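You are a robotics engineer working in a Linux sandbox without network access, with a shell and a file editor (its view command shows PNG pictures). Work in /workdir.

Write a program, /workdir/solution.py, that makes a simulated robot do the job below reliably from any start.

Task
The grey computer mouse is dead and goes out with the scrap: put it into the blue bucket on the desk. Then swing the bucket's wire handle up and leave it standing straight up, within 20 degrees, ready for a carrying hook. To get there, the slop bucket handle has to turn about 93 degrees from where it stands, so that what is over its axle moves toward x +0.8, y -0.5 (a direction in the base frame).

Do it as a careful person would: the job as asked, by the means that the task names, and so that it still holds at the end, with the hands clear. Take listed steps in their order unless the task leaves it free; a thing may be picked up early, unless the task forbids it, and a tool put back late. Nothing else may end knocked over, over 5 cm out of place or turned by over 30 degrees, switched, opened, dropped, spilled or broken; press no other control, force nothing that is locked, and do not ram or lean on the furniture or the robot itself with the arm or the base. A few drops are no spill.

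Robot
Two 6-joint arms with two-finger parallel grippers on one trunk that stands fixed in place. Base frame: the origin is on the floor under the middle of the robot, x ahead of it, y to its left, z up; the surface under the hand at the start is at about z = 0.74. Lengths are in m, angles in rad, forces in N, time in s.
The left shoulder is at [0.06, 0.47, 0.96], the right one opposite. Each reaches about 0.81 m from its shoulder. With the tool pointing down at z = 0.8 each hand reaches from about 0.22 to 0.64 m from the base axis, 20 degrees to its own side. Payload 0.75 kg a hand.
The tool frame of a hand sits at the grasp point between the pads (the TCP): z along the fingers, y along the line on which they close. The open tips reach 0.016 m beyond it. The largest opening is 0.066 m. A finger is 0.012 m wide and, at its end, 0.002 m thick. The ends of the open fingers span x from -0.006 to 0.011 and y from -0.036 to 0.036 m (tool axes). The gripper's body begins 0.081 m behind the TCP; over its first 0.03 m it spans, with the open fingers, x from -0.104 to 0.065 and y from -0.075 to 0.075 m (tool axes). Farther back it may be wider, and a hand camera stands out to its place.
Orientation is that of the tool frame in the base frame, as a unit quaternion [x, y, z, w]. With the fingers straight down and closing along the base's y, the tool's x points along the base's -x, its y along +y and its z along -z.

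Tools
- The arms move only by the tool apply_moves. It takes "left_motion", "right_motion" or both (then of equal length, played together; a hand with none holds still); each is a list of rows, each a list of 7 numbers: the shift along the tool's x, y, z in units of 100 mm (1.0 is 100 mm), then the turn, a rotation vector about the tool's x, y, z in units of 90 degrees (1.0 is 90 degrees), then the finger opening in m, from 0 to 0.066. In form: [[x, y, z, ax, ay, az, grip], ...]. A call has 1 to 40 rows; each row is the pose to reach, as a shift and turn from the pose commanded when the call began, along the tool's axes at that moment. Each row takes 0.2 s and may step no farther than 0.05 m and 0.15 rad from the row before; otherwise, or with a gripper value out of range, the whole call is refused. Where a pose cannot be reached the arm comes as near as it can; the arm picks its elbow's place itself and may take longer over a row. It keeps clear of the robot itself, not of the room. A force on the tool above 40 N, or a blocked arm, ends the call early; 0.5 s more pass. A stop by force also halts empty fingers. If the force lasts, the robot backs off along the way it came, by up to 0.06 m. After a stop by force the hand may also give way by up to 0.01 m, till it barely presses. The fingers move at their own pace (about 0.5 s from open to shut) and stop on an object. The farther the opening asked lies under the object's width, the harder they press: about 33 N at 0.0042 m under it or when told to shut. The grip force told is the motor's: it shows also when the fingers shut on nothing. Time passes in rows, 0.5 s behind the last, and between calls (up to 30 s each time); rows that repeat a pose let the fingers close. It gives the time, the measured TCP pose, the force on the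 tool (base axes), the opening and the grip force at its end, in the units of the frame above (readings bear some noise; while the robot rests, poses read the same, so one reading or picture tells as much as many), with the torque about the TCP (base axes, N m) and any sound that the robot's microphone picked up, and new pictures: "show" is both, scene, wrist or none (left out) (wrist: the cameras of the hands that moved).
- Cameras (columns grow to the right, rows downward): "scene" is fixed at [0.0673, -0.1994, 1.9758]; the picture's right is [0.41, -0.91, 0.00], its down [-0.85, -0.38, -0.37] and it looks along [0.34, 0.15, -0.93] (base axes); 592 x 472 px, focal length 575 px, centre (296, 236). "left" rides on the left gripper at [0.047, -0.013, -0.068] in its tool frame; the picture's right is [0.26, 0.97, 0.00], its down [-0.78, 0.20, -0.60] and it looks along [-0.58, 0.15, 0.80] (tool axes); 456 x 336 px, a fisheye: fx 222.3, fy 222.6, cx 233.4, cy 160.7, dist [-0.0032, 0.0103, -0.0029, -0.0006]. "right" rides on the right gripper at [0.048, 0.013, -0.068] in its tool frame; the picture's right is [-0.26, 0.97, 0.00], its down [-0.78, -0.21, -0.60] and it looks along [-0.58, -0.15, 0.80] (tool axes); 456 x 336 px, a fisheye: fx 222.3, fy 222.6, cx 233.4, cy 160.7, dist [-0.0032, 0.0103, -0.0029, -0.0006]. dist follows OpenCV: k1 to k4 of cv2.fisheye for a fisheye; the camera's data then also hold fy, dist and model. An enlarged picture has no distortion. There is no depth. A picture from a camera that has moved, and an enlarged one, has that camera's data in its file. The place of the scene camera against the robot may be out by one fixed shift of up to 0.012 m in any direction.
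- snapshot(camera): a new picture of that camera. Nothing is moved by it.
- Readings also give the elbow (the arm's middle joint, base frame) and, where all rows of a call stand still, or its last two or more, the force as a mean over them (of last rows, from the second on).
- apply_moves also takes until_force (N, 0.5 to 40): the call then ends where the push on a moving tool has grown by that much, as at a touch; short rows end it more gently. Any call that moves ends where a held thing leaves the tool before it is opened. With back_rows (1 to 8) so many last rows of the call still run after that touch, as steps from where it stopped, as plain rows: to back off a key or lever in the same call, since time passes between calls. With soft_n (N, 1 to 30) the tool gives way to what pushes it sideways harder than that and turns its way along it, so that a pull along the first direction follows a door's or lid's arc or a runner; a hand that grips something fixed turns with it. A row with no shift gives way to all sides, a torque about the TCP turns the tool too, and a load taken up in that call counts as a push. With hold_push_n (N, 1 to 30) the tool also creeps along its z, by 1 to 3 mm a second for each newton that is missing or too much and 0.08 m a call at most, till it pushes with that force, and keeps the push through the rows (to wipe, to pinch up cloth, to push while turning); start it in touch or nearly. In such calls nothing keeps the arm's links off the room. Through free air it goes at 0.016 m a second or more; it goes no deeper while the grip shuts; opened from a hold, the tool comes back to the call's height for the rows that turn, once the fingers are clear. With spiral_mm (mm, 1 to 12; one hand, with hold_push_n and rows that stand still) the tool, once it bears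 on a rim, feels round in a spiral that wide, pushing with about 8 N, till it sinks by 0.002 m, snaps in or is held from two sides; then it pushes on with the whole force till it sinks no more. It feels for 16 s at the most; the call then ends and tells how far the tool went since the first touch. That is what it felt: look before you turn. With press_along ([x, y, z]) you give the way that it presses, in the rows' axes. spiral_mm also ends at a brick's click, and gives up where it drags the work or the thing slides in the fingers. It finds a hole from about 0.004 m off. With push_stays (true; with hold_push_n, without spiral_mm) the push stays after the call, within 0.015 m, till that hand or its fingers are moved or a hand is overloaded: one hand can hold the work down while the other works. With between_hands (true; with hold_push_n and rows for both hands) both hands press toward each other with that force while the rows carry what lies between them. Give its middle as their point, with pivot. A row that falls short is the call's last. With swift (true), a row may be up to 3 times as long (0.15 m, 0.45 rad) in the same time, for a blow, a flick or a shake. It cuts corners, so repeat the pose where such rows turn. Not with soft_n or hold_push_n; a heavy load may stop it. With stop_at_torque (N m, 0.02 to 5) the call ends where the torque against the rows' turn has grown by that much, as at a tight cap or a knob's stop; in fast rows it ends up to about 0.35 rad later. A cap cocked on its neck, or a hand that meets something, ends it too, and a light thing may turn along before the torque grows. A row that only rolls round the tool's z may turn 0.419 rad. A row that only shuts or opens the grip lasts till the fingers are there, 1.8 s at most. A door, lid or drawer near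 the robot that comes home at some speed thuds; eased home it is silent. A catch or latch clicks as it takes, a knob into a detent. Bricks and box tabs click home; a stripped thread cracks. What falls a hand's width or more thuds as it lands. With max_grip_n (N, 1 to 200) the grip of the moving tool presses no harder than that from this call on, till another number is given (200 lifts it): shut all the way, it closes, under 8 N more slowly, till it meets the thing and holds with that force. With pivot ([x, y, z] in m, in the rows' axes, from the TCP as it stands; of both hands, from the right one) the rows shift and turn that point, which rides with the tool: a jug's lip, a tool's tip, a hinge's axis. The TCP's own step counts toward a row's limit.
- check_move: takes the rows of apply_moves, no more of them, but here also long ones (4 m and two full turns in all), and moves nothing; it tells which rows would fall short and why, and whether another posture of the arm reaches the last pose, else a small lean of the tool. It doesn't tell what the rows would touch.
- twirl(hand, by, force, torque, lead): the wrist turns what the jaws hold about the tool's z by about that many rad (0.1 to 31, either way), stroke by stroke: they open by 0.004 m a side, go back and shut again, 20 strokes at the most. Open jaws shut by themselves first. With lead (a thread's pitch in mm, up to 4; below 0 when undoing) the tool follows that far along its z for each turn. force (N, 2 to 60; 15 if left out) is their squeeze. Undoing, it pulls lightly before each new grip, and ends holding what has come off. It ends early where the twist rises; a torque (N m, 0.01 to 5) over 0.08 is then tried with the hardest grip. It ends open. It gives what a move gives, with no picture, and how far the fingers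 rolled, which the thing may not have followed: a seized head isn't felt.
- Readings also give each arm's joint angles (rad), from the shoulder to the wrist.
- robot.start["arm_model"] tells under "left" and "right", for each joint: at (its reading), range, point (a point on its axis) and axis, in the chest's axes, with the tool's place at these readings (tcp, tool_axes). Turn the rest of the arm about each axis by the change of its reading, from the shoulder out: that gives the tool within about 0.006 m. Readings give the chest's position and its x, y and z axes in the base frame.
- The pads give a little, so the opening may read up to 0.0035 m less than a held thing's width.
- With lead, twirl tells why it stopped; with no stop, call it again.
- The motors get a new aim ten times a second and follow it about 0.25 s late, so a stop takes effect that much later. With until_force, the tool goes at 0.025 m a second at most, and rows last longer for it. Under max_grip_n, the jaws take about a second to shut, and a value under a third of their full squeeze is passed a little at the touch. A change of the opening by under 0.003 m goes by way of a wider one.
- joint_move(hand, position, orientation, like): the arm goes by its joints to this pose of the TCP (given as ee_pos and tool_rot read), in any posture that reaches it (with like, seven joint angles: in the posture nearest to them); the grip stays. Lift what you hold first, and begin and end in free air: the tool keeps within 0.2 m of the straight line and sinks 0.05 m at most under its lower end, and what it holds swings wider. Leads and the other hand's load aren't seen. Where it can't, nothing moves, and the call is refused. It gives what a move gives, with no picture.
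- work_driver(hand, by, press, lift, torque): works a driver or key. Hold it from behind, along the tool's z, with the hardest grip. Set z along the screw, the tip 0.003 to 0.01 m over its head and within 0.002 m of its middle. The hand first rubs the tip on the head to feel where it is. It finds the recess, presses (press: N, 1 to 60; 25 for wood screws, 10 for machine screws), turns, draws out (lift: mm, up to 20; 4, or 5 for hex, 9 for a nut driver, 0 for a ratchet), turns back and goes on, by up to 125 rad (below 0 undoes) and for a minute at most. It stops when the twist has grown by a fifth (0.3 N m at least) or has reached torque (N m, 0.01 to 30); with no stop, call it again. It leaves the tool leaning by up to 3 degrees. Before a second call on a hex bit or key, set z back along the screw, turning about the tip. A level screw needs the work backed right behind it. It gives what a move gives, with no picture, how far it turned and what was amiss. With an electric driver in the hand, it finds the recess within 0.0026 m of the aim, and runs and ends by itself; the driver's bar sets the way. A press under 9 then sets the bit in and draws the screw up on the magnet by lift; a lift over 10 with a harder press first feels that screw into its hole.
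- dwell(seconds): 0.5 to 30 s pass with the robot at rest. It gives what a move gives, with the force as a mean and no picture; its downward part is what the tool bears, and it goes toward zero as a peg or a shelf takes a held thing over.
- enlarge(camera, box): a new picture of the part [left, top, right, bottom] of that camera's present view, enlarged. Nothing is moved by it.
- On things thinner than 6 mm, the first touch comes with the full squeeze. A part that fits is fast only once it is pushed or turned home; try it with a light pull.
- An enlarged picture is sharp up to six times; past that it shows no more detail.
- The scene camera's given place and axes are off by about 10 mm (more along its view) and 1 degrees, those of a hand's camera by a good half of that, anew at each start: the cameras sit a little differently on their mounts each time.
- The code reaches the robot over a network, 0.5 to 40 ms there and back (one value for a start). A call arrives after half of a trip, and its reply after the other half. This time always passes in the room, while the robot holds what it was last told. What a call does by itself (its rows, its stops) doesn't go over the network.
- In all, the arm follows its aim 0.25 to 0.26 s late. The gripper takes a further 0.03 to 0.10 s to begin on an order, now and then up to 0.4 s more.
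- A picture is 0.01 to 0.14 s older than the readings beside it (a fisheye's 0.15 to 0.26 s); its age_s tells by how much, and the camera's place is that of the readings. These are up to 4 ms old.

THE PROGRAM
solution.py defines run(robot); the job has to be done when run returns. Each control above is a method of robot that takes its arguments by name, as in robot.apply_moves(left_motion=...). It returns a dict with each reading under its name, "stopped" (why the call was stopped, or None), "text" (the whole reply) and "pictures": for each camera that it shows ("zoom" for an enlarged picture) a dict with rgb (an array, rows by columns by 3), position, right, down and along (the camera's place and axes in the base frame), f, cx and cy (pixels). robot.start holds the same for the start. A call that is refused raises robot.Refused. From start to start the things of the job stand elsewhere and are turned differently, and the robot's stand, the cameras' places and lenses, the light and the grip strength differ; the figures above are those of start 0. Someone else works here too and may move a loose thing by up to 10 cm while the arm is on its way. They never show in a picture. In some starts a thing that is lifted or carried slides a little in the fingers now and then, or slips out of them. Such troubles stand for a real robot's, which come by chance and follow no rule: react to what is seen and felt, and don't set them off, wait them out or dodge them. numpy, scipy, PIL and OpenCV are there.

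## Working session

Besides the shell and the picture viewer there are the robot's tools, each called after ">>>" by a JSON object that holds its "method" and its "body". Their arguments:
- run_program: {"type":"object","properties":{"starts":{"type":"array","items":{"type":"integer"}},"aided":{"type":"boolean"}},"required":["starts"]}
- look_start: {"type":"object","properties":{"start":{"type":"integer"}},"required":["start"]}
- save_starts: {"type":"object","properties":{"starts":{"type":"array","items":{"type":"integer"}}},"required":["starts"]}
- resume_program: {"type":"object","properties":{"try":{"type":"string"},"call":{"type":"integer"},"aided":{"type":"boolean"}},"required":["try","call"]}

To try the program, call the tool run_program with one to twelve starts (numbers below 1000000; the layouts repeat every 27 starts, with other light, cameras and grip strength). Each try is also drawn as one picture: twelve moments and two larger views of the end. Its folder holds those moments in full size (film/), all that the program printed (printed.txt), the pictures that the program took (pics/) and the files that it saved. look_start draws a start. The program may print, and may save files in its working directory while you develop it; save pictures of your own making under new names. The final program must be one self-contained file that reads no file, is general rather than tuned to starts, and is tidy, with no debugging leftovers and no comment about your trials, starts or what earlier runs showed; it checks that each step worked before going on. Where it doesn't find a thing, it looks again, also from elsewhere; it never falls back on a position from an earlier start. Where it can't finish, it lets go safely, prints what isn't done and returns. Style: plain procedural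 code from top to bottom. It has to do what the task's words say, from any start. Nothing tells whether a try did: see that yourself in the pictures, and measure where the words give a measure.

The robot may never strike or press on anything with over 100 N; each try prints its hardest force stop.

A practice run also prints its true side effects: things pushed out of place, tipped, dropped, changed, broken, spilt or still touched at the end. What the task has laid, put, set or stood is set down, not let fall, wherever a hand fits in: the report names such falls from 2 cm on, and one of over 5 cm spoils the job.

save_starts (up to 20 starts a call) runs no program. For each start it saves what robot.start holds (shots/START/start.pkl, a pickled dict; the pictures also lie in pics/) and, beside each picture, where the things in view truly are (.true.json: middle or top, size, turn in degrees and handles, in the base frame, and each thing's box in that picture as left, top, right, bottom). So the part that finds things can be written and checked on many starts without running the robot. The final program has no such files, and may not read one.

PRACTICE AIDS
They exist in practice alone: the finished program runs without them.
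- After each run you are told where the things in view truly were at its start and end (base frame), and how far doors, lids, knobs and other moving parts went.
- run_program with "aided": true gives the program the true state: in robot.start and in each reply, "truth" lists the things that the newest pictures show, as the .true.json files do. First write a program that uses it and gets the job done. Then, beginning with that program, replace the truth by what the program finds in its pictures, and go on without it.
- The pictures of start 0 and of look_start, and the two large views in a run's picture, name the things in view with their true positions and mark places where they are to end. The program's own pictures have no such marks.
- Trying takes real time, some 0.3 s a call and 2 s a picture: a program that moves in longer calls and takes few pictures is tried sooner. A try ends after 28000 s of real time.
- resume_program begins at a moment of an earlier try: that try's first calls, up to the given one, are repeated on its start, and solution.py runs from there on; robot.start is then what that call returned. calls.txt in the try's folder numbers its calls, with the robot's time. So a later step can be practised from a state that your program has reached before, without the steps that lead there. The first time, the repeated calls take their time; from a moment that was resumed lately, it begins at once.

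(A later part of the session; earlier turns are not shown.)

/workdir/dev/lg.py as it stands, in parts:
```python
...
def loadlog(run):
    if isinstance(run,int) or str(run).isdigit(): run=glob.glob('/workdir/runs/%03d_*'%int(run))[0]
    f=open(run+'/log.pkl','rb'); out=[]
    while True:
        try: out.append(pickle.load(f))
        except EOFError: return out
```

```bash
cd /workdir && cat dev/parts/20_room.py dev/parts/30_motion.py
```

```text
# ---------------------------------------------------------------- shapes of the room and the robot

DESK_TOP = 0.74
# Furniture, measured from the desk's own origin, which is found in the scene picture: x, y and z ranges.
FURNITURE = np.array([
    [[0.595, 1.2], [-0.75, 0.75], [0.0, 0.86]],      # monitor riser
    [[0.65, 0.8], [0.4, 0.56], [0.0, 0.95]],         # mug
    [[0.57, 1.2], [-0.75, 0.75], [1.3, 2.0]],        # overhead shelf
    [[0.5, 0.7], [-0.65, -0.35], [1.42, 1.48]],      # scanner flap
    [[0.345, 0.56], [0.385, 0.635], [0.0, 0.85]],    # computer
    [[0.19, 0.31], [0.385, 0.435], [0.0, 0.78]],     # card rack
    [[0.36, 1.0], [0.68, 1.0], [0.0, 1.05]],         # side frames
    [[0.36, 1.0], [-1.2, -0.68], [0.0, 1.05]],
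    [[0.53, 1.0], [0.68, 1.0], [0.0, 2.0]],
    [[0.53, 1.0], [-1.0, -0.68], [0.0, 2.0]],
    [[0.47, 0.57], [-0.77, -0.6], [1.02, 1.23]],     # headphones
    [[0.33, 0.6], [-0.95, -0.66], [1.23, 1.6]],      # microphone
])
MONITOR_CENTRE, MONITOR_RADIUS, MONITOR_HALF = np.array([0.064, -0.232]), 0.72, 0.48
DESK_FRONT = np.array([[0.0, 0.13, 0.2, 0.25, 0.31, 0.55, 0.56], [0.3, 0.3, 0.285, 0.245, 0.18, 0.18, 0.3]])

BUCKET_FLOOR, BUCKET_TOP, AXLE_HEIGHT = 0.747, 1.005, 0.985
FOOT_RADIUS, MOUTH_RADIUS, RIM_RADIUS = 0.099, 0.126, 0.134
WIRE_RADIUS, GRIP_RADIUS, GRIP_HALF, GRIP_THICK = 0.141, 0.146, 0.045, 0.01
HANDLE_DOWN = np.radians(-3)

PINCH = np.array([0.04, 0.004, 0.022])    # where the pads meet the mouse's button block, in the mouse's axes
PAD = 0.006                               # how far beyond the TCP the pads take it
MOUSE_BALLS = np.array([[x, y, 0.018, 0.018] for x, y in
                        [(-0.042, 0.004), (-0.02, -0.016), (-0.02, 0.016), (0.01, -0.016), (0.01, 0.016), (0.042, 0.004)]])
LINK_BALLS = [
    np.array([[0, 0, z, 0.04] for z in (0.12, 0.18, 0.24, 0.3)] + [[0.06, 0, 0.3, 0.045]]),
    np.array([[0.04, 0, 0, 0.034], [0.075, 0, 0, 0.03]] + [[x, 0, 0, 0.021] for x in (0.1, 0.125, 0.15, 0.175)]),
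    np.array([[x, y, 0, 0.026] for x in (-0.095, -0.07, -0.045) for y in (-0.01, 0.01)]),
    np.array([[x, 0, 0, 0.034] for x in (-0.005, 0.025, 0.055)]),
    np.array([[0, 0, -0.12, 0.03], [-0.045, 0, -0.12, 0.018]]
             + [[0, y, -0.093, 0.022] for y in (-0.06, -0.03, 0, 0.03, 0.06)]
             + [[x, y, z, r] for x, z, r in ((0.053, -0.077, 0.015), (-0.09, -0.103, 0.021), (-0.07, -0.112, 0.021))
                for y in (-0.01, 0.01)]),
]
FINGER_BALLS = np.array([[-0.002, 0.009, -0.028, 0.013], [-0.015, 0.012, -0.055, 0.017], [0.006, 0.012, -0.055, 0.017]])
TIP_BALLS = np.array([[0.002, 0.002, 0.011, 0.005], [0.0, 0.005, -0.006, 0.009]])


def arm_balls(hand, q, opening=OPEN, load=None, tips=True):
    """Centres and radii of balls that fill the arm, and a held mouse, at the postures q."""
    finger = np.vstack([FINGER_BALLS, TIP_BALLS] if tips else [FINGER_BALLS]) + [0, opening / 2, 0, 0]
    on_tool = [LINK_BALLS[4], finger, finger * [1, -1, 1, 1]]
    if load is not None:
        on_tool.append(np.column_stack([load[0] + MOUSE_BALLS[:, :3] @ load[1].T, MOUSE_BALLS[:, 3]]))
    balls = LINK_BALLS[:4] + [np.vstack(on_tool)]
    centres = [p[..., None, :] + b[:, :3] @ np.swapaxes(r, -1, -2) for (p, r), b in zip(links(hand, q), balls)]
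    return np.concatenate(centres, -2), np.concatenate(balls)[:, 3]


def furniture_distance(world, points):
    x, y, z = np.moveaxis(points - np.r_[world["desk"], 0], -1, 0)
    off = y - MONITOR_CENTRE[1]
    screen = np.maximum(MONITOR_RADIUS - np.hypot(x - MONITOR_CENTRE[0], np.clip(off, -MONITOR_HALF, MONITOR_HALF)), 0.6 - x)
    d = np.hypot(np.maximum(screen, 0), np.maximum(np.abs(off) - MONITOR_HALF, 0))
    for box in FURNITURE:
        d = np.minimum(d, np.sqrt(sum(np.maximum(np.maximum(low - v, v - high), 0) ** 2 for v, (low, high) in zip((x, y, z), box))))
    beam = np.hypot(np.maximum(points[..., 0] - 0.19, 0), np.maximum(z - 0.84, 0))
    return np.minimum(np.minimum(d, beam), z - DESK_TOP)


def bucket_distance(world, points):
    r, z = np.linalg.norm(points[..., :2] - world["bucket"], axis=-1), points[..., 2]
    wall = np.interp(z, [DESK_TOP, BUCKET_TOP], [FOOT_RADIUS, MOUTH_RADIUS])
    lip = np.hypot(r - (RIM_RADIUS - 0.005), z - (BUCKET_TOP - 0.005)) - 0.005
    return np.minimum(np.hypot(r - wall, np.maximum(z - BUCKET_TOP, 0)) - 0.002, lip)


def handle_axes(world, lift):
    """Columns: from the axle to the grip, along the axle, and the way the grip goes as it is lifted."""
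    return turn(2, world["bearing"]) @ turn(1, -lift)


def axle(world):
    return np.r_[world["bucket"], AXLE_HEIGHT]


def handle_distance(world, points):
    out, along, across = np.moveaxis((points - axle(world)) @ handle_axes(world, world["lift"]), -1, 0)
    wire = np.hypot(np.hypot(np.maximum(out, 0), along) - WIRE_RADIUS, np.hypot(across, np.minimum(out, 0))) - 0.003
    grip = np.hypot(np.hypot(out - GRIP_RADIUS, across), np.maximum(np.abs(along) - GRIP_HALF + GRIP_THICK, 0))
    return np.minimum(wire, grip - GRIP_THICK)


def clearance(world, hand, q, opening=OPEN, load=None, tips=True, skip=()):
    """The least gap (m) between the arm at the postures q and anything around it; -1 where it cannot stand so."""
    fit = joint_room(q) > 0.06
    gap = np.full(fit.shape, -1.0)
    points, radii = arm_balls(hand, q[fit], opening, load, tips)
    d = np.minimum(furniture_distance(world, points), bucket_distance(world, points))
    if "handle" not in skip:
        d = np.minimum(d, handle_distance(world, points))
    others = []
    if world["mouse"] is not None and "mouse" not in skip:
        others += zip(world["mouse"][0] + MOUSE_BALLS[:, :3] @ world["mouse"][1].T, MOUSE_BALLS[:, 3])
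    if "arm" not in skip:
        other = world["right" if hand == "left" else "left"]
        centres, sizes = arm_balls(other["hand"], other["q"])
        others += zip(centres[::2], sizes[::2] + 0.025)
    for centre, size in others:
        d = np.minimum(d, np.linalg.norm(points - centre, axis=-1) - size)
    outer = sum(len(b) for b in LINK_BALLS[:4])
    forearm = slice(len(LINK_BALLS[0]), len(LINK_BALLS[0]) + len(LINK_BALLS[1]))
    own = np.linalg.norm(points[:, outer:, None] - points[:, None, :forearm.stop], axis=-1) - radii[:forearm.stop]
    foot = np.linalg.norm(points[:, outer:] - SHOULDER[hand] + 0.06 * UP, axis=-1) - 0.11
    d[:, outer:] = np.minimum(d[:, outer:], np.minimum(own.min(-1, initial=1.0), foot))
    gap[fit] = (d - radii).min(-1, initial=1.0)
    return gap


def between(a, b):
    n = int(np.abs((b - a) * [1, 1, 1, 0.4, 0.5, 0.3]).max() / 0.035) + 2
    return a + np.linspace(0, 1, n)[:, None] * (b - a)


def route(world, arm, goal, margin=0.035):
    """Postures from where the arm stands to the goal that keep clear of everything, or None."""
    hand, start = arm["hand"], arm["q"]
    rng = np.random.default_rng(0)
    weight = np.array([1, 1, 0.8, 0.3, 0.4, 0.2])

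    def gap(q):
        return clearance(world, hand, q, arm["width"], arm["load"])

    ends = np.array([start, goal])
    at_ends = gap(ends)

    def free(q):
        eased = at_ends - 0.004 + 0.1 * np.linalg.norm((q[:, None] - ends) * weight, axis=-1)
        return gap(q) >= np.minimum(margin, eased.min(1))

    if free(between(start, goal)).all():
        return ends[1:]
    trees = [([start], [-1]), ([goal], [-1])]
    low, high = np.maximum(ends.min(0) - 0.8, JOINT_LOW), np.minimum(ends.max(0) + 0.8, JOINT_HIGH)
    for k in range(600):
        target, met = rng.uniform(low, high), False
        for reach, (nodes, parents) in zip((12, None), trees[::1 if k % 2 else -1]):
            nearest = np.argmin(np.linalg.norm((np.array(nodes) - target) * weight, axis=1))
            steps = between(nodes[nearest], target)[1:reach]
            count = np.argmin(np.r_[free(steps), False])
            if count == 0:
                break
            target, met = steps[count - 1], reach is None and count == len(steps)
            nodes.append(target)
            parents.append(nearest)
        if met:
            break
    else:
        return None
    halves = []
    for nodes, parents in trees:
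        chain = [len(nodes) - 1]
        while parents[chain[-1]] >= 0:
            chain.append(parents[chain[-1]])
        halves.append([nodes[i] for i in chain])
    corners = halves[0][::-1] + halves[1][1:]
    path = np.vstack([between(a, b) for a, b in zip(corners, corners[1:])])
    for _ in range(80):
        i, j = np.sort(rng.choice(len(path), 2, replace=False))
        cut = between(path[i], path[j])
        if free(cut).all():
            path = np.vstack([path[:i], cut, path[j + 1:]])
    return path[1:]


# ---------------------------------------------------------------- moving the arms

def new_arm(robot, hand):
    """What is known of one arm: its readings, its commanded pose and how far its joints trail."""
    arm = {"robot": robot, "hand": hand, "grip": OPEN, "load": None, "lift_lag": 0.085}
    note(arm, robot.start)
    arm["aim"], arm["lead"] = arm["pose"], np.zeros(6)
    return arm


def note(arm, reply):
    hand = arm["hand"]
    arm["pose"] = np.array(reply[hand + "_ee_pos"]), Rotation.from_quat(reply[hand + "_tool_rot"]).as_matrix()
    arm["q"] = np.delete(np.array(reply[hand + "_joint angles"]), 2) * JOINT_SIGN[hand]
    arm["width"] = reply[hand + "_grip_width"]
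    arm["force"] = np.array(reply[hand + "_contact_force"])


def lever(hand, q):
    """How far the wrist stands out from the shoulder; the shoulder's friction grows with it."""
    return np.linalg.norm((links(hand, q)[3][0] - SHOULDER[hand])[..., :2], axis=-1)


def resample(hand, path, step):
    """The path as rows of even pace, with a gentle beginning and end."""
    t = np.linspace(0, len(path) - 1, 20 * len(path))
    fine = np.column_stack([np.interp(t, np.arange(len(path)), joint) for joint in path.T])
    p, r = tool_pose(hand, fine)
    twist = np.linalg.norm(rotvec(r[1:] @ np.swapaxes(r[:-1], 1, 2)), axis=1)
    cost = np.max([np.linalg.norm(np.diff(p, axis=0), axis=1) / step, twist / min(0.1, 6 * step),
                   np.abs(np.diff(fine, axis=0)).max(1) / 0.12], axis=0)
    run = np.r_[0, np.cumsum(cost)]
    pace = np.r_[0.5, np.ones(max(0, int(np.ceil(run[-1] - 1.3)))), 0.55, 0.25]
    marks = np.cumsum(pace) / pace.sum() * run[-1]
    return np.column_stack([np.interp(marks, run, joint) for joint in fine.T])


def send(arm, positions, axes, **options):
    """Play tool poses as rows. Tells whether they ran without a stop."""
    for k in range(0, len(positions), 40):
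        (p0, r0), p, r = arm["aim"], positions[k:k + 40], axes[k:k + 40]
        rows = np.column_stack([(p - p0) @ r0 * 10, rotvec(r0.T @ r) / (np.pi / 2), np.full(len(p), arm["grip"])])
        reply = arm["robot"].apply_moves(**{arm["hand"] + "_motion": rows.tolist()}, **options)
        note(arm, reply)
        arm["aim"] = p[-1], r[-1]
        if reply["stopped"]:
            arm["aim"], arm["lead"] = arm["pose"], np.zeros(6)
            return False
    return True


def drive(arm, path, step=0.03, **options):
    """Follow postures; the command leads each joint by what friction holds it back."""
    hand, start = arm["hand"], arm["q"]
    goals = resample(hand, np.vstack([start, path]), step)
    friction = np.array([0.003, 0.003, 0.006, 0.004, 0.004, 0.005])
    commands, turned_at, lead = [], start.copy(), arm["lead"]
    wanted = lead.copy()
    for goal in np.vstack([goals, goals[-1]]):
        moving = np.abs(goal - turned_at) > 0.003
        full = friction * np.sign(goal - turned_at)
        if full[1] < 0:
            full[1] = -arm["lift_lag"] * lever(hand, goal)
        wanted[moving], turned_at[moving] = full[moving], goal[moving]
        lead = lead + np.clip(wanted - lead, -0.018, 0.018)
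        commands.append(goal + lead)
    arm["lead"] = lead
    if not send(arm, *tool_pose(hand, np.array(commands)), **options):
        return False
    arm["lead"] = commands[-1] - arm["q"]
    if np.abs(arm["lead"]).max() > 0.12:
        return repose(arm, goals[-1])
    if goals[-1, 1] - goals[-3, 1] < -0.01 and lever(hand, goals[-1]) > 0.25:
        arm["lift_lag"] += 0.5 * (np.clip(-arm["lead"][1] / lever(hand, goals[-1]), 0.03, 0.14) - arm["lift_lag"])
    return True


def repose(arm, q):
    """Go to a posture by the joints, when the wrist has ended up turned another way than planned."""
    hand = arm["hand"]
    p, r = tool_pose(hand, q)
    try:
        reply = arm["robot"].joint_move(hand=hand, position=p.tolist(), orientation=Rotation.from_matrix(r).as_quat().tolist(),
                                        like=np.insert(q * JOINT_SIGN[hand], 2, 0.0).tolist())
    except arm["robot"].Refused:
        arm["aim"], arm["lead"] = arm["pose"], np.zeros(6)
        return False
    note(arm, reply)
    arm["aim"], arm["lead"] = (arm["pose"], np.zeros(6)) if reply["stopped"] else ((p, r), np.clip(q - arm["q"], -0.06, 0.06))
    return not reply["stopped"]


def glide(arm, position, axes, step=0.02, exact=False, **options):
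    """Move the tool in a straight line; with `exact`, correct until the readings are there."""
    for _ in range(3 if exact else 1):
        path = straight(arm["hand"], arm["q"], position, axes)
        if joint_room(path).min() < 0.02 or not drive(arm, path, step, **options):
            return False
        if np.linalg.norm(arm["pose"][0] - position) < 0.003:
            break
    return True


def fingers(arm, opening, rows=4, **options):
    """Open or shut the fingers with the arm at rest."""
    arm["grip"] = opening
    p, r = arm["aim"]
    return send(arm, np.tile(p, (rows, 1)), np.tile(r, (rows, 1, 1)), **options)
```

```bash
cd /workdir && cat dev/p9.py dev/spy.py dev/lg.py dev/base.py dev/ortho.py dev/o2.py
```

```text
def run(robot):
    R=new_arm(robot,'right'); L=new_arm(robot,'left')
    th=robot.truth; t=th['grey mouse']; b=th['slop bucket']
    m=np.array(t['centre']); yaw=np.radians(t['yaw']+90)
    w=dict(desk=np.array(th['grey headphones']['centre'][:2])-[0.52,-0.685],bucket=np.array(b['centre'][:2]),bearing=np.radians(b['yaw']-90),lift=HANDLE_DOWN,mouse=(np.r_[m[:2],0.743],turn(2,yaw)),left=L,right=R)
    for name,hw in (('grey mouse',50),('slop bucket',135)):
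        bx=th[name]['box'] if name!='x' else 0
        c=robot.start['pictures']['scene']; d=np.array(th[name]['centre'])+(0 if hw==50 else 0.1*UP)-c['position']
        u=c['cx']+c['f']*(d@c['right'])/(d@c['along']); v=c['cy']+c['f']*(d@c['down'])/(d@c['along'])
        robot.enlarge(camera='scene',box=[max(0,int(u-hw)),max(0,int(v-hw*0.8)),min(592,int(u+hw)),min(472,int(v+hw*0.8))])
    def view(arm,target,sight,dist,rolls=np.radians(np.arange(0,360,15))):
        h=arm['hand']; cam=np.array([0.047,0.012 if h=='right' else -0.012,-0.068]); ray=unit([-0.3,0,0.95])
        B=tool_axes(ray,np.array([0,1.,0])); A=tool_axes(unit(sight),heading(0.3))@turn(2,rolls)@B.T
        P=target-unit(sight)*dist-A@cam
        q=np.vstack([posture(h,P,A,False),posture(h,P,A,True)]); g=clearance(w,h,q)
        cost=np.where((g>0.025)&(np.abs(q[:,4])>0.25),np.abs(q-arm['q']).sum(1),1e9); k=np.nanargmin(cost)
        if cost[k]>1e8: dbg('no view',sight); return
        path=route(w,arm,q[k])
        if path is None: dbg('no route'); return
        drive(arm,path); robot.dwell(seconds=0.5); robot.snapshot(camera=h); return True
    def dirn(az,tilt): return heading(np.radians(az))*np.sin(np.radians(tilt))-UP*np.cos(np.radians(tilt))
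    for az,tl in ((0,0),(-28,50),(62,50),(62,68),(-118,50),(-118,66),(152,30),(152,55),(110,45),(-70,40)):
        if view(R,m,dirn(az,tl),0.19): robot.enlarge(camera='right',box=[125,0,325,180])
    for op in (0.066,0.03):
        if op==0.066: drive(R,route(w,R,posture('right',np.array([0.35,-0.29,0.79]),tool_axes(-UP,np.array([0,1.,0])))))
        fingers(R,op); robot.snapshot(camera='right'); robot.enlarge(camera='right',box=[70,90,250,290]); robot.enlarge(camera='right',box=[240,70,420,270])
    fingers(R,OPEN)
    B=np.r_[w['bucket'],0.95]
    for az,tl,d in ((70,70,0.4),(70,40,0.35),(90,95,0.33)):
        if view(R,B,dirn(az,tl),d): robot.enlarge(camera='right',box=[90,0,360,240])
    drive(R,route(w,R,np.array([0,-0.335,1.583,0,1.9,0])))
    for az,tl,d in ((-45,45,0.38),(-45,20,0.3),(-90,70,0.36),(-20,60,0.33)):
        if view(L,B,dirn(az,tl),d): robot.enlarge(camera='left',box=[100,0,370,240])

import pickle as _pk, sys as _sys, time as _time
class Spy:
    def __init__(s,robot):
        s.r=robot; s.start=robot.start; s.Refused=robot.Refused; s.n=0; s.last=robot.start; s.f=open('log.pkl','wb'); s.t=open('trace.txt','w')
        _pk.dump((0,'start',{},robot.start,''),s.f); s.truth={t['name']:t for t in robot.start.get('truth',[])}
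    def say(s,*a):
        with np.printoptions(precision=3,suppress=True,linewidth=200): print(*a,file=s.t,flush=True)
    def __getattr__(s,name):
        fn=getattr(s.r,name)
        def call(**kw):
            st=[];f=_sys._getframe(1)
            while f and f.f_code.co_name!='run': st.append(f.f_code.co_name); f=f.f_back
            st='>'.join(st[::-1]); s.n+=1
            try: r=fn(**kw)
            except s.Refused as e:
                s.say(s.n,st,'REFUSED',e); raise
            for t in r.get('truth',[]) or []: s.truth[t['name']]=t
            _pk.dump((s.n,name,kw,r,st),s.f); s.f.flush()
            h=kw.get('hand') or ('left' if 'left_motion' in kw else 'right' if 'right_motion' in kw else None)
            if h:
                extra=[l for l in r['text'].split('\n') if not l.startswith(('time_s','left_','right_','chest','left joints allow','right joints allow'))]
                s.say('#%d'%s.n,r['time_s'],st,h,len(kw.get(h+'_motion',[])),r[h+'_ee_pos'],'F',r[h+'_contact_force'],'w',r[h+'_grip_width'],('!! '+' | '.join(extra)) if extra else '')
            else: s.say('#%d'%s.n,st,name,kw.get('camera',''))
            return r
        return call
_run=run
def run(robot):
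    global SPY,dbg
    SPY=Spy(robot); dbg=SPY.say
    _run(SPY)
import pickle,glob
def loadlog(run):
    if isinstance(run,int) or str(run).isdigit(): run=glob.glob('/workdir/runs/%03d_*'%int(run))[0]
    f=open(run+'/log.pkl','rb'); out=[]
    while True:
        try: out.append(pickle.load(f))
        except EOFError: return out
import pickle
import numpy as np
import cv2
from scipy.spatial.transform import Rotation as Rot

def unit(v):
    v=np.asarray(v,float); return v/np.linalg.norm(v)
def pose(r,h):
    return np.array(r[h+'_ee_pos']),Rot.from_quat(r[h+'_tool_rot']).as_matrix()
def frame(z,y):
    z=unit(z); y=np.asarray(y,float); y=unit(y-z*(y@z)); return np.column_stack([np.cross(y,z),y,z])
def project(c,P):
    d=np.atleast_2d(P)-c['position']
    x,y,z=d@c['right'],d@c['down'],d@c['along']
    if c.get('model')=='fisheye':
        r=np.hypot(x,y)+1e-12; t=np.arctan2(r,z); k=c['dist']
        td=t*(1+k[0]*t**2+k[1]*t**4+k[2]*t**6+k[3]*t**8)
        return np.column_stack([c['cx']+c['f']*td*x/r,c['cy']+c['fy']*td*y/r])
    return np.column_stack([c['cx']+c['f']*x/z,c['cy']+c['f']*y/z])
def truth(r,name):
    t=r['truth']
    if isinstance(t,dict): t=t.get('things',t)
    for x in t:
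        if x['name']==name: return x
CMD={}
GRIP={'left':0.066,'right':0.066}
def init(robot):
    for h in ('left','right'):
        CMD[h]=pose(robot.start,h)
def go(robot,h,p,R=None,grip=None,step=0.035,ang=0.12,hold=0,**kw):
    p0,R0=CMD[h]
    R=R0 if R is None else R
    p=np.asarray(p,float)
    if grip is not None: GRIP[h]=grip
    d=R0.T@(p-p0); w=Rot.from_matrix(R0.T@R).as_rotvec()
    n=int(max(1,np.ceil(np.linalg.norm(d)/step),np.ceil(np.linalg.norm(w)/ang)))
    rows=[[*(d*k/n*10),*(w*k/n/(np.pi/2)),GRIP[h]] for k in range(1,n+1)]
    rows+=[rows[-1]]*hold
    r=robot.apply_moves(**{h+'_motion':[[float(v) for v in x] for x in rows]},**kw)
    CMD[h]=(p,R)
    if r['stopped']:
        print('STOPPED',r['stopped']); CMD[h]=pose(r,h)
    pm,Rm=pose(r,h)
    print(h,'cmd',p.round(4),'err mm',((pm-p)*1000).round(1),'deg',np.degrees(Rot.from_matrix(Rm@R.T).as_rotvec()).round(1),'F',r[h+'_contact_force'],'w',r[h+'_grip_width'],r[h+'_gripper_force'],'q',r[h+'_joint angles'])
    return r
LOG=[]
def keep(tag,r):
    LOG.append((tag,r)); pickle.dump(LOG,open('log.pkl','wb'))
SH={'left':np.array([0.06,0.47,0.96]),'right':np.array([0.06,-0.47,0.96])}
SGN={'left':np.array([-1,1,1,-1,1,-1.]),'right':np.ones(6)}
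LO=np.array([-3.054,-1.815,0.035,-3.054,-1.8326,-3.054]);HI=np.array([3.054,1.2217,3.1067,3.054,2.199,3.054])
def rx(a): c,s=np.cos(a),np.sin(a); return np.array([[1,0,0],[0,c,-s],[0,s,c]])
def ry(a): c,s=np.cos(a),np.sin(a); return np.array([[c,0,s],[0,1,0],[-s,0,c]])
def rz(a): c,s=np.cos(a),np.sin(a); return np.array([[c,-s,0],[s,c,0],[0,0,1]])
TT=ry(np.pi/2)
def joints(r,h): return np.delete(np.array(r[h+'_joint angles']),2)*SGN[h]
def fk(h,q,full=False):
    R=rz(q[0])@ry(q[1]); e=SH[h]+R@[0.05955,0,0.3]
    R=R@ry(q[2]-np.pi/2); w=e+R@[0.3,0,0]
    R=R@rx(q[3])@ry(q[4])@rx(q[5]); p=w+R@[0.19974,0,0]
    return (p,R@TT,e,w) if full else (p,R@TT)
def ik(h,p,R,near=None):
    w=p-R[:,2]*0.19974-SH[h]; a=np.hypot(0.05955,0.3); d=np.linalg.norm(w)
    if d>a+0.3-1e-4: return None
    q0=np.arctan2(w[1],w[0]); el=np.arctan2(w[2],np.hypot(w[0],w[1]))
    A=np.arccos((a*a+d*d-0.09)/(2*a*d)); B=np.arccos((0.09+d*d-a*a)/(0.6*d))
    q1=np.pi/2-(el+A)-np.arctan2(0.05955,0.3); q2=B-el-q1+np.pi/2
    M=(rz(q0)@ry(B-el)).T@R@TT.T
    q4=np.arccos(np.clip(M[0,0],-1,1)); q3=np.arctan2(M[1,0],-M[2,0]); q5=np.arctan2(M[0,1],M[0,2])
    wr=lambda x:(x+np.pi)%(2*np.pi)-np.pi
    c=[np.array([q0,q1,q2,q3,q4,q5]),np.array([q0,q1,q2,wr(q3+np.pi),-q4,wr(q5+np.pi)])]
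    if near is None: return c[0]
    return min(c,key=lambda q:np.abs(q-near).sum())
import pickle,json,sys,numpy as np,cv2
sys.path.insert(0,'dev')
from base import project
def load(s):
    d=pickle.load(open(f'shots/{s}/start.pkl','rb')); th={}
    for c in ['left','right','scene']:
        for t in json.load(open(f'shots/{s}/pics/000_{c}.true.json'))['things']: th[t['name']]=t
    return d,th
def ortho(c,z,x0,x1,y0,y1,res,off=(0,0),grid=0.1):
    X,Y=np.meshgrid(np.arange(x1,x0,-res),np.arange(y1,y0,-res),indexing='ij')
    uv=project(c,np.stack([X+off[0],Y+off[1],X*0+z],-1).reshape(-1,3)).reshape(*X.shape,2).astype(np.float32)
    im=cv2.remap(np.ascontiguousarray(c['rgb'][...,::-1]),uv[...,0],uv[...,1],cv2.INTER_LINEAR)
    im=(255*(im/255)**0.7).astype(np.uint8)
    if grid:
        for x in np.arange(np.ceil(x0/grid)*grid,x1,grid):
            for y in np.arange(np.ceil(y0/grid)*grid,y1,grid):
                cv2.drawMarker(im,(int(round((y1-y)/res)),int(round((x1-x)/res))),(0,255,0),0,5)
            cv2.putText(im,'%.2f'%x,(0,int((x1-x)/res)+4),0,0.35,(0,255,255))
        for y in np.arange(np.ceil(y0/grid)*grid,y1,grid): cv2.putText(im,'%.2f'%y,(int((y1-y)/res)-14,im.shape[0]-4),0,0.35,(0,255,255))
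    return im
if __name__=='__main__':
    from mont import mont
    ims=[];lab=[]
    for z in (0.74,0.84,0.9,1.36):
        st=[]
        for s in range(40):
            d,th=load(s); off=np.array(th['grey headphones']['centre'][:2])-[0.52,-0.685]
            im=ortho(d['pictures']['scene'],z,0,1.0,-0.9,0.75,0.002,off,grid=0).astype(np.float32); im[im.sum(2)==0]=np.nan; st.append(im.astype(np.float16))
        st=np.array(st); im=np.concatenate([np.nan_to_num(np.nanmedian(st[:,k:k+50].astype(np.float32),0)).astype(np.uint8) for k in range(0,500,50)])
        for x in np.arange(0,1,0.1):
            for y in np.arange(-0.9,0.75,0.1):
                cv2.drawMarker(im,(int(round((0.75-y)/0.002)),int(round((1-x)/0.002))),(0,255,0),0,5)
                cv2.putText(im,'%.1f'%y,(int((0.75-y)/0.002)-14,495),0,0.35,(0,255,255))
            cv2.putText(im,'%.1f'%x,(0,int((1-x)/0.002)+4),0,0.35,(0,255,255))
        ims.append(im);lab.append(z)
    mont(ims,'dev/m1.png',2,1,lab)
import sys; sys.path.insert(0,'dev')
from calib import *
from mont import mont
def truecam(s):
    d,th=load(s); c=d['pictures']['scene']
    things=[t for t in json.load(open(f'shots/{s}/pics/000_scene.true.json'))['things'] if any(k in t['name'] for k in ('mouse','button','rack'))]
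    b=th['slop bucket']; a=np.linspace(0,2*np.pi,60); C=np.array(b['centre'][:2])
    ring=lambda r,z: np.column_stack([C[0]+r*np.cos(a),C[1]+r*np.sin(a),a*0+z])
    P=np.r_[ring(0.137,1.002),ring(0.1,0.74)]
    def f(x):
        cc=moved(c,x); r=[(e[:2]+e[2:])/2 for n,e in boxres(cc,things)]
        uv=project(cc,P)
        if 'box' in b: r.append(np.r_[uv.min(0),uv.max(0)]-b['box'])
        return np.r_[np.concatenate(r),x[:3]/0.008,x[3:]/0.015]
    x=least_squares(f,np.zeros(6),loss='soft_l1',x_scale=0.01).x
    return moved(c,x),x,th
if __name__=='__main__':
    cams=[truecam(s) for s in range(40)]
    X=np.array([c[1] for c in cams]); print(X.mean(0),X.std(0))
    ims=[];lab=[]
    for z in (0.74,0.84,0.92,1.36):
        st=[]
        for c,x,th in cams:
            off=np.array(th['grey headphones']['centre'][:2])-[0.52,-0.685]
            im=ortho(c,z,0,1.0,-0.9,0.75,0.002,off,grid=0).astype(np.float32); im[im.sum(2)==0]=np.nan; st.append(im.astype(np.float16))
        st=np.array(st); im=np.concatenate([np.nan_to_num(np.nanmedian(st[:,k:k+50].astype(np.float32),0)).astype(np.uint8) for k in range(0,500,50)])
        for x in np.arange(0,1,0.1):
            for y in np.arange(-0.9,0.75,0.1):
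                cv2.drawMarker(im,(int(round((0.75-y)/0.002)),int(round((1-x)/0.002))),(0,255,0),0,5)
                cv2.putText(im,'%.1f'%y,(int((0.75-y)/0.002)-14,495),0,0.35,(0,255,255))
            cv2.putText(im,'%.1f'%x,(0,int((1-x)/0.002)+4),0,0.35,(0,255,255))
        ims.append(im);lab.append(z)
    mont(ims,'dev/m1.png',2,1,lab)
```

```bash
cd /workdir && sed -i "/bx=th\[name\]/d" dev/p9.py && cat dev/parts/10_head.py dev/parts/20_room.py dev/parts/30_motion.py dev/p9.py dev/spy.py > solution.py && cat dev/feas.py dev/feas2.py dev/p6.py dev/mont.py && cat shots/22/pics/000_scene.true.json | head -80
```

```text
import sys,time; sys.path.insert(0,'dev')
from ortho import load
for f in ('10_head','20_room'): exec(open(f'dev/parts/{f}.py').read())
np.set_printoptions(precision=3,suppress=True,linewidth=200)
def mkworld(s):
    d,th=load(s); b=th['slop bucket']; m=th['grey mouse']
    w=dict(desk=np.array(th['grey headphones']['centre'][:2])-[0.52,-0.685],bucket=np.array(b['centre'][:2]),bearing=np.radians(b['yaw']-90),lift=HANDLE_DOWN,
      mouse=(np.r_[m['centre'][:2],0.743],turn(2,np.radians(m['yaw']+90))))
    for h in ('left','right'): w[h]=dict(hand=h,q=np.delete(d[h+'_joint angles'],2)*JOINT_SIGN[h],width=OPEN,load=None)
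    return w
def grid(*a): return [g.ravel() for g in np.meshgrid(*a,indexing='ij')]
def hold(tilt,side):
    ax=turn(1,tilt)@tool_axes(-UP,np.multiply.outer(side,[0,1.,0]))
    return PINCH-PAD*ax[...,2],ax
if __name__=='__main__':
  for s in range(27):
    w=mkworld(s)
    out=[]
    for side in (1,-1):
        x,y,dy,tilt,fl=grid(np.arange(0.24,0.5,0.02),np.arange(-0.3,0.25,0.02),np.radians([-20,0,20]),np.radians([20,30,40,50]),[0,1])
        ok=(x-w['desk'][0]>np.interp(np.abs(y-w['desk'][1]),*DESK_FRONT)+0.06)
        x,y,dy,tilt,fl=[v[ok] for v in (x,y,dy,tilt,fl)]
        yaw=np.arctan2(0.47-y,0.06-x)+dy
        p,ax=hold(tilt,side+0*tilt); Rm=turn(2,yaw)
        P=np.column_stack([x,y,0*x+0.743])+np.einsum('nij,nj->ni',Rm,p); A=Rm@ax
        q=posture('left',P,A,fl>0)
        w2=dict(w); 
        g=clearance(w,'left',q,tips=False,skip=('mouse','arm'))
        pts,rad=arm_balls('left',q); gb=np.nan_to_num((np.minimum(bucket_distance(w,pts),handle_distance(w,pts))-rad).min(1),nan=-1)
        sc=np.where(g>0.008,np.minimum(gb,0.05)+0.03*np.minimum(joint_room(q),0.4)-0.01*tilt,-1); k=np.argmax(sc)
        out.append('side %d xy %.2f %.2f dy %d tilt %d gap %.3f gb %.3f room %.2f'%(side,x[k],y[k],np.degrees(dy[k]),round(np.degrees(tilt[k])),g[k],gb[k],joint_room(q[k]))+str(q[k][3:].round(1)))
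    print(s,' | '.join(out))
from feas import *
for s in (0,1,5,6,9,11,13,17,18,19,21,22,23,25):
    w=mkworld(s)
    out=[]
    for side in (1,-1):
        x,y,dy,tilt,fl=grid(np.arange(0.24,0.44,0.01),np.arange(-0.3,0.05,0.01),np.radians([-20,-10,0,10,20,30,40]),np.radians([20,30,35,40,45,50]),[0])
        ok=(x-w['desk'][0]>np.interp(np.abs(y-w['desk'][1]),*DESK_FRONT)+0.05)
        x,y,dy,tilt,fl=[v[ok] for v in (x,y,dy,tilt,fl)]
        yaw=np.arctan2(0.47-y,0.06-x)+dy
        p,ax=hold(tilt,side+0*tilt); Rm=turn(2,yaw)
        P=np.column_stack([x,y,0*x+0.743])+np.einsum('nij,nj->ni',Rm,p); A=Rm@ax
        q=posture('left',P,A,fl>0)
        g=clearance(w,'left',q,tips=False,skip=('mouse','arm'))
        pts,rad=arm_balls('left',q); gb=np.nan_to_num((np.minimum(bucket_distance(w,pts),handle_distance(w,pts))-rad).min(1),nan=-1)
        p,ax=hold(0*tilt,1+0*tilt); P=np.column_stack([x,y,0*x+0.743])+np.einsum('nij,nj->ni',Rm,p)
        gr=[]
        for sd in (1,-1):
            qr=posture('right',P,Rm@hold(0*tilt,sd+0*tilt)[1]); pts,rad=arm_balls('right',qr); gr.append(np.nan_to_num((np.minimum(bucket_distance(w,pts),handle_distance(w,pts))-rad).min(1),nan=-1))
        sc=np.where(g>0.008,np.minimum(np.minimum(gb,gr[0]),0.05)+0.05*np.minimum(joint_room(q),0.3)-0.01*tilt,-1); k=np.argmax(sc)
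        out.append('side %d xy %.2f %.2f dy %d tilt %d gap %.3f gb %.3f gr %.3f %.3f room %.2f'%(side,x[k],y[k],round(np.degrees(dy[k])),round(np.degrees(tilt[k])),g[k],gb[k],gr[0][k],gr[1][k],joint_room(q[k]))+str(q[k][3:].round(1)))
    print(s,' | '.join(out))
def snap(arm,box=None):
    r=arm['robot'].snapshot(camera=arm['hand'])
    if box: arm['robot'].enlarge(camera=arm['hand'],box=box)
def run(robot):
    L,R=new_arm(robot,'left'),new_arm(robot,'right')
    def to(a,p,ax,**kw):
        q=posture_near(a['hand'],np.array(p),ax,a['q']); q=wrap(q); dbg('q',q,joint_room(q)); drive(a,[q],**kw); dbg('err',(a['pose'][0]-p)*1000,a['q']-q,a['lift_lag'])
    to(R,[0.36,-0.12,1.12],tool_axes([0.1,1,-0.55],np.array([-1.,0,0])))
    H=robot.truth['slop bucket handle']
    g=np.array(H['handles'][0]); c=np.array(H['pivot']); u=unit((g-c)*[1,1,0]); t=np.cross([0,0,1],u)
    def at(a,out=0,tilt=None):
        rad=u*np.cos(a)+UP*np.sin(a); b=0.25+0.55*a
        z=-(u*np.cos(b)+UP*np.sin(b)); y=-u*np.sin(b)+UP*np.cos(b)
        z=unit(z-0.4*t)
        return c+rad*0.146-z*(0.006+out),tool_axes(z,-y)
    to(L,[0.38,0.4,1.05],tool_axes([0,0,-1],np.array([0,1.,0])))
    to(L,*at(-0.05,0.07)); snap(L)
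    fingers(L,0.045)
    glide(L,*at(-0.05,0.03),exact=True); snap(L)
    glide(L,*at(-0.05,0.0),step=0.01,exact=True); snap(L)
    def state(tag):
        robot.snapshot(camera='scene'); dbg('STATE',tag,robot.truth['slop bucket handle']['now'],[robot.truth['slop bucket'][k] for k in ('centre','yaw','tilt')])
    def sweep(a0,a1):
        q=L['q'];P=[]
        for a in np.linspace(a0,a1,10): q=posture_near('left',*at(a),q);P.append(q)
        drive(L,P,step=0.008)
    state('in')
    sweep(-0.05,0.95); state('54'); snap(L)
    sweep(0.95,0.8); state('back')
    sweep(0.8,1.2); state('69')
    sweep(1.2,1.05); state('back')
    sweep(1.05,1.4); state('80')
    sweep(1.4,1.25); state('back')
    sweep(1.25,1.55); state('89')
    sweep(1.55,1.42); state('back')
    sweep(1.42,1.66); state('up'); snap(L)
    fingers(L,0.066); glide(L,*at(1.6,0.08)); state('out'); snap(L); snap(R,[110,30,370,290])
    robot.dwell(seconds=20); state('later')
import sys,cv2,numpy as np
def mont(files,out,cols=3,scale=1.0,labels=None):
    ims=[cv2.imread(f) if isinstance(f,str) else f for f in files]
    h=max(i.shape[0] for i in ims);w=max(i.shape[1] for i in ims)
    rows=(len(ims)+cols-1)//cols
    M=np.zeros((rows*h,cols*w,3),np.uint8)
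    for k,i in enumerate(ims):
        i=i.copy()
        lab=labels[k] if labels else (files[k][-32:] if isinstance(files[k],str) else str(k))
        cv2.putText(i,str(lab),(4,16),0,0.5,(0,255,255),1)
        M[k//cols*h:k//cols*h+i.shape[0],k%cols*w:k%cols*w+i.shape[1]]=i
    if scale!=1: M=cv2.resize(M,None,fx=scale,fy=scale,interpolation=cv2.INTER_AREA if scale<1 else cv2.INTER_CUBIC)
    cv2.imwrite(out,M)
if __name__=='__main__':
    mont(sys.argv[4:],sys.argv[1],int(sys.argv[2]),float(sys.argv[3]))
{"time_s": 0.0, "things": [{"name": "grey mouse", "centre": [0.484, -0.402, 0.762], "size": [0.073, 0.12, 0.038], "yaw": -118.0, "tilt": 0, "foot_top_z": [0.743, 0.781], "box": [435, 196, 479, 254]}, {"name": "slop bucket", "centre": [0.444, 0.073, 0.872], "size": [0.28, 0.276, 0.265], "yaw": 133.0, "tilt": 0, "foot_top_z": [0.74, 1.005], "box": [120, 131, 291, 298]}, {"name": "slop bucket handle", "centre": [0.541, 0.163, 0.978], "handles": [[0.551, 0.172, 0.977]], "moves": "turns", "axis": [-0.68, 0.73, 0.0], "pivot": [0.444, 0.073, 0.985], "now": 93.0, "shut_open": [93.0, -93.0], "box": [118, 130, 274, 272]}, {"name": "grey headphones", "centre": [0.52, -0.685, 1.121], "size": [0.156, 0.08, 0.178], "yaw": -90.0, "tilt": 0, "foot_top_z": [1.032, 1.21]}, {"name": "computer music button", "centre": [0.376, 0.469, 0.788], "handles": [[0.375, 0.469, 0.791]], "moves": "slides", "axis": [0.51, 0.0, -0.86], "now": -0.0, "shut_open": [0.0, 0.003], "box": [9, 260, 18, 267]}, {"name": "computer backup button", "centre": [0.376, 0.511, 0.788], "handles": [[0.375, 0.511, 0.791]], "moves": "slides", "axis": [0.51, 0.0, -0.86], "now": -0.0, "shut_open": [0.0, 0.003]}, {"name": "computer write button", "centre": [0.376, 0.553, 0.788], "handles": [[0.375, 0.553, 0.791]], "moves": "slides",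 "axis": [0.51, 0.0, -0.86], "now": -0.0, "shut_open": [0.0, 0.003]}, {"name": "white memory card", "centre": [0.29, 0.41, 0.759], "size": [0.024, 0.032, 0.002], "yaw": -90.0, "tilt": 90, "foot_top_z": [0.743, 0.775], "box": [36, 309, 54, 312]}, {"name": "green memory card", "centre": [0.27, 0.41, 0.759], "size": [0.024, 0.032, 0.002], "yaw": -90.0, "tilt": 90, "foot_top_z": [0.743, 0.775], "box": [34, 320, 53, 322]}, {"name": "blue memory card", "centre": [0.21, 0.41, 0.759], "size": [0.024, 0.032, 0.002], "yaw": -90.0, "tilt": 90, "foot_top_z": [0.743, 0.775]}, {"name": "computer", "centre": [0.45, 0.51, 0.785], "size": [0.24, 0.2, 0.09], "yaw": -90.0, "tilt": 0, "foot_top_z": [0.74, 0.83], "box": [0, 173, 70, 281]}, {"name": "memory card rack", "centre": [0.25, 0.41, 0.747], "size": [0.04, 0.114, 0.014], "yaw": -90.0, "tilt": 0, "foot_top_z": [0.74, 0.754], "box": [31, 302, 59, 361]}]}
```

>>> {"method": "run_program", "body": {"starts": [22], "aided": true}}

```text
start 22: the program ran to its end; ended at 112 s after 71 calls; force stops 0; side effects: none; picture: runs/012_start22/film.png
truly, at the start (base frame, m): grey mouse middle [0.484, -0.402, 0.762], turned -118.0 degrees; slop bucket middle [0.444, 0.073, 0.872], turned 133.0 degrees; slop bucket handle middle [0.541, 0.163, 0.978], turned to 93.0 degrees (shut 93.0, open -93.0); grey headphones middle [0.52, -0.685, 1.121], turned -90.0 degrees; computer music button middle [0.376, 0.469, 0.788], slid to -0.0 (shut 0.0, open 0.003); computer backup button middle [0.376, 0.511, 0.788], slid to -0.0 (shut 0.0, open 0.003); computer write button middle [0.376, 0.553, 0.788], slid to -0.0 (shut 0.0, open 0.003); white memory card middle [0.29, 0.41, 0.759], turned -90.0 degrees; green memory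 card middle [0.27, 0.41, 0.759], turned -90.0 degrees; blue memory card middle [0.21, 0.41, 0.759], turned -90.0 degrees; computer middle [0.45, 0.51, 0.785], turned -90.0 degrees; memory card rack middle [0.25, 0.41, 0.747], turned -90.0 degrees
truly, at the end (base frame, m): grey mouse middle [0.484, -0.402, 0.762], turned -118.0 degrees; slop bucket middle [0.444, 0.073, 0.872], turned 133.0 degrees; slop bucket handle middle [0.541, 0.163, 0.978], turned to 93.0 degrees (shut 93.0, open -93.0); grey headphones middle [0.52, -0.685, 1.121], turned -90.0 degrees; black memory card middle [0.25, 0.41, 0.759], turned -90.0 degrees; green memory card middle [0.27, 0.41, 0.759], turned -90.0 degrees; red memory card middle [0.23, 0.41, 0.759], turned -90.0 degrees; white memory card middle [0.29, 0.41, 0.759], turned -90.0 degrees; memory card rack middle [0.25, 0.41, 0.747], turned -90.0 degrees; computer music button middle [0.376, 0.469, 0.788], slid to -0.0 (shut 0.0, open 0.003)
truly, parts that move: slop bucket handle turns from 93 (shut) to -93 (open) degrees: 93 at the start, 93 to 93 on the way, 93 at the end; computer music button slides from 0 (shut) to 3 (open) mm: -0 at the start, -0 to -0 on the way, -0 at the end; computer backup button slides from 0 (shut) to 3 (open) mm: -0 at the start, -0 to -0 on the way, -0 at the end; computer write button slides from 0 (shut) to 3 (open) mm: -0 at the start, -0 to -0 on the way, -0 at the end; channel one fader slides from 0 (shut) to 55 (open) mm: -0 at the start, -0 to -0 on the way, -0 at the end; curved monitor power switch turns from 0 (shut) to 24 (open) degrees: 24 at the start, 24 to 24 on the way, 24 at the end; channel one send knob turns from 0 (shut) to 240 (open) degrees: -0 at the start, -0 to -0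 on the way, -0 at the end; computer power button slides from 0 (shut) to 3 (open) mm: -0 at the start, -0 to -0 on the way, -0 at the end
```

```bash
cd /workdir && ls runs/012_start22/pics/*.png | tr '\n' ' '; grep -E "no view|no route|!!" runs/012_start22/trace.txt; python3 - <<'E'
import sys; sys.path.insert(0,'dev')
from lg import *
for n,name,kw,r,st in loadlog(12):
    for k,c in (r.get('pictures') or {}).items(): print(n,name,kw.get('camera'),k,c['rgb'].shape,round(c['f']),round(c['cx']),round(c['cy']),c.get('model'),[round(v,3) for v in c['along']])
E
```

```text
runs/012_start22/pics/000_left.png runs/012_start22/pics/000_right.png runs/012_start22/pics/000_scene.png runs/012_start22/pics/001_zoom.png runs/012_start22/pics/002_zoom.png runs/012_start22/pics/005_right.png runs/012_start22/pics/006_zoom.png runs/012_start22/pics/010_right.png runs/012_start22/pics/011_zoom.png runs/012_start22/pics/015_right.png runs/012_start22/pics/016_zoom.png runs/012_start22/pics/019_right.png runs/012_start22/pics/020_zoom.png runs/012_start22/pics/025_right.png runs/012_start22/pics/026_zoom.png runs/012_start22/pics/031_right.png runs/012_start22/pics/032_zoom.png runs/012_start22/pics/037_right.png runs/012_start22/pics/038_zoom.png runs/012_start22/pics/042_right.png runs/012_start22/pics/043_zoom.png runs/012_start22/pics/044_zoom.png runs/012_start22/pics/046_right.png runs/012_start22/pics/047_zoom.png runs/012_start22/pics/048_zoom.png runs/012_start22/pics/054_right.png runs/012_start22/pics/055_zoom.png runs/012_start22/pics/059_right.png runs/012_start22/pics/060_zoom.png runs/012_start22/pics/064_right.png runs/012_start22/pics/065_zoom.png runs/012_start22/pics/070_left.png runs/012_start22/pics/071_zoom.png runs/012_start22/pics/075_left.png runs/012_start22/pics/076_zoom.png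 runs/012_start22/pics/080_left.png runs/012_start22/pics/081_zoom.png runs/012_start22/pics/085_left.png runs/012_start22/pics/086_zoom.png no view [-0.429 -0.807 -0.407]
no view [-0.723  0.385 -0.574]
no view [-0.242  0.664 -0.707]
0 start None scene (472, 592, 3) 648 296 236 None [np.float64(0.184), np.float64(0.004), np.float64(-0.983)]
0 start None right (336, 456, 3) 222 233 161 fisheye [np.float64(0.571), np.float64(-0.152), np.float64(-0.807)]
0 start None left (336, 456, 3) 222 233 161 fisheye [np.float64(0.57), np.float64(0.152), np.float64(-0.808)]
1 enlarge scene zoom (472, 592, 3) 3826 -660 289 None [np.float64(0.184), np.float64(0.004), np.float64(-0.983)]
2 enlarge scene zoom (472, 592, 3) 1417 504 271 None [np.float64(0.184), np.float64(0.004), np.float64(-0.983)]
5 snapshot right right (336, 456, 3) 222 233 161 fisheye [np.float64(0.313), np.float64(-0.147), np.float64(-0.938)]
6 enlarge right zoom (456, 456, 3) 379 251 396 None [np.float64(0.313), np.float64(-0.147), np.float64(-0.938)]
9 snapshot right right (336, 456, 3) 222 233 161 fisheye [np.float64(0.74), np.float64(-0.02), np.float64(-0.673)]
10 enlarge right zoom (456, 456, 3) 379 251 396 None [np.float64(0.74), np.float64(-0.02), np.float64(-0.673)]
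13 snapshot right right (336, 456, 3) 222 233 161 fisheye [np.float64(0.316), np.float64(0.875), np.float64(-0.367)]
14 enlarge right zoom (456, 456, 3) 379 251 396 None [np.float64(0.316), np.float64(0.875), np.float64(-0.367)]
17 snapshot right right (336, 456, 3) 222 233 161 fisheye [np.float64(0.503), np.float64(0.864), np.float64(-0.035)]
18 enlarge right zoom (456, 456, 3) 379 251 396 None [np.float64(0.503), np.float64(0.864), np.float64(-0.035)]
22 snapshot right right (336, 456, 3) 222 233 161 fisheye [np.float64(-0.66), np.float64(-0.559), np.float64(-0.502)]
23 enlarge right zoom (456, 456, 3) 379 251 396 None [np.float64(-0.66), np.float64(-0.559), np.float64(-0.502)]
27 snapshot right right (336, 456, 3) 222 233 161 fisheye [np.float64(-0.656), np.float64(0.393), np.float64(-0.645)]
28 enlarge right zoom (456, 456, 3) 379 251 396 None [np.float64(-0.656), np.float64(0.393), np.float64(-0.645)]
31 snapshot right right (336, 456, 3) 222 233 161 fisheye [np.float64(0.487), np.float64(-0.39), np.float64(-0.782)]
32 enlarge right zoom (456, 456, 3) 379 251 396 None [np.float64(0.487), np.float64(-0.39), np.float64(-0.782)]
35 snapshot right right (336, 456, 3) 222 233 161 fisheye [np.float64(0.578), np.float64(-0.16), np.float64(-0.8)]
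36 enlarge right zoom (456, 456, 3) 366 406 149 None [np.float64(0.578), np.float64(-0.16), np.float64(-0.8)]
37 enlarge right zoom (456, 456, 3) 345 6 202 None [np.float64(0.578), np.float64(-0.16), np.float64(-0.8)]
39 snapshot right right (336, 456, 3) 222 233 161 fisheye [np.float64(0.578), np.float64(-0.162), np.float64(-0.8)]
40 enlarge right zoom (456, 456, 3) 366 406 149 None [np.float64(0.578), np.float64(-0.162), np.float64(-0.8)]
41 enlarge right zoom (456, 456, 3) 345 6 202 None [np.float64(0.578), np.float64(-0.162), np.float64(-0.8)]
45 snapshot right right (336, 456, 3) 222 233 161 fisheye [np.float64(0.408), np.float64(0.913), np.float64(-0.019)]
46 enlarge right zoom (456, 456, 3) 258 248 310 None [np.float64(0.408), np.float64(0.913), np.float64(-0.019)]
49 snapshot right right (336, 456, 3) 222 233 161 fisheye [np.float64(-0.12), np.float64(0.652), np.float64(-0.748)]
50 enlarge right zoom (456, 456, 3) 258 248 310 None [np.float64(-0.12), np.float64(0.652), np.float64(-0.748)]
53 snapshot right right (336, 456, 3) 222 233 161 fisheye [np.float64(0.158), np.float64(0.912), np.float64(0.38)]
54 enlarge right zoom (456, 456, 3) 258 248 310 None [np.float64(0.158), np.float64(0.912), np.float64(0.38)]
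58 snapshot left left (336, 456, 3) 222 233 161 fisheye [np.float64(0.75), np.float64(-0.463), np.float64(-0.472)]
59 enlarge left zoom (456, 456, 3) 258 224 308 None [np.float64(0.75), np.float64(-0.463), np.float64(-0.472)]
62 snapshot left left (336, 456, 3) 222 233 161 fisheye [np.float64(0.232), np.float64(0.116), np.float64(-0.966)]
63 enlarge left zoom (456, 456, 3) 258 224 308 None [np.float64(0.232), np.float64(0.116), np.float64(-0.966)]
66 snapshot left left (336, 456, 3) 222 233 161 fisheye [np.float64(-0.339), np.float64(-0.857), np.float64(-0.387)]
67 enlarge left zoom (456, 456, 3) 258 224 308 None [np.float64(-0.339), np.float64(-0.857), np.float64(-0.387)]
70 snapshot left left (336, 456, 3) 222 233 161 fisheye [np.float64(0.935), np.float64(0.004), np.float64(-0.355)]
71 enlarge left zoom (456, 456, 3) 258 224 308 None [np.float64(0.935), np.float64(0.004), np.float64(-0.355)]
```

```bash
cd /workdir && P=runs/012_start22/pics && python3 dev/mont.py dev/m1.png 4 0.8 $P/001_zoom.png $P/006_zoom.png $P/011_zoom.png $P/016_zoom.png $P/020_zoom.png $P/026_zoom.png $P/032_zoom.png $P/038_zoom.png && python3 dev/mont.py dev/m2.png 4 0.8 $P/002_zoom.png $P/055_zoom.png $P/060_zoom.png $P/065_zoom.png $P/071_zoom.png $P/076_zoom.png $P/081_zoom.png $P/086_zoom.png
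```

```text
(no output)
```

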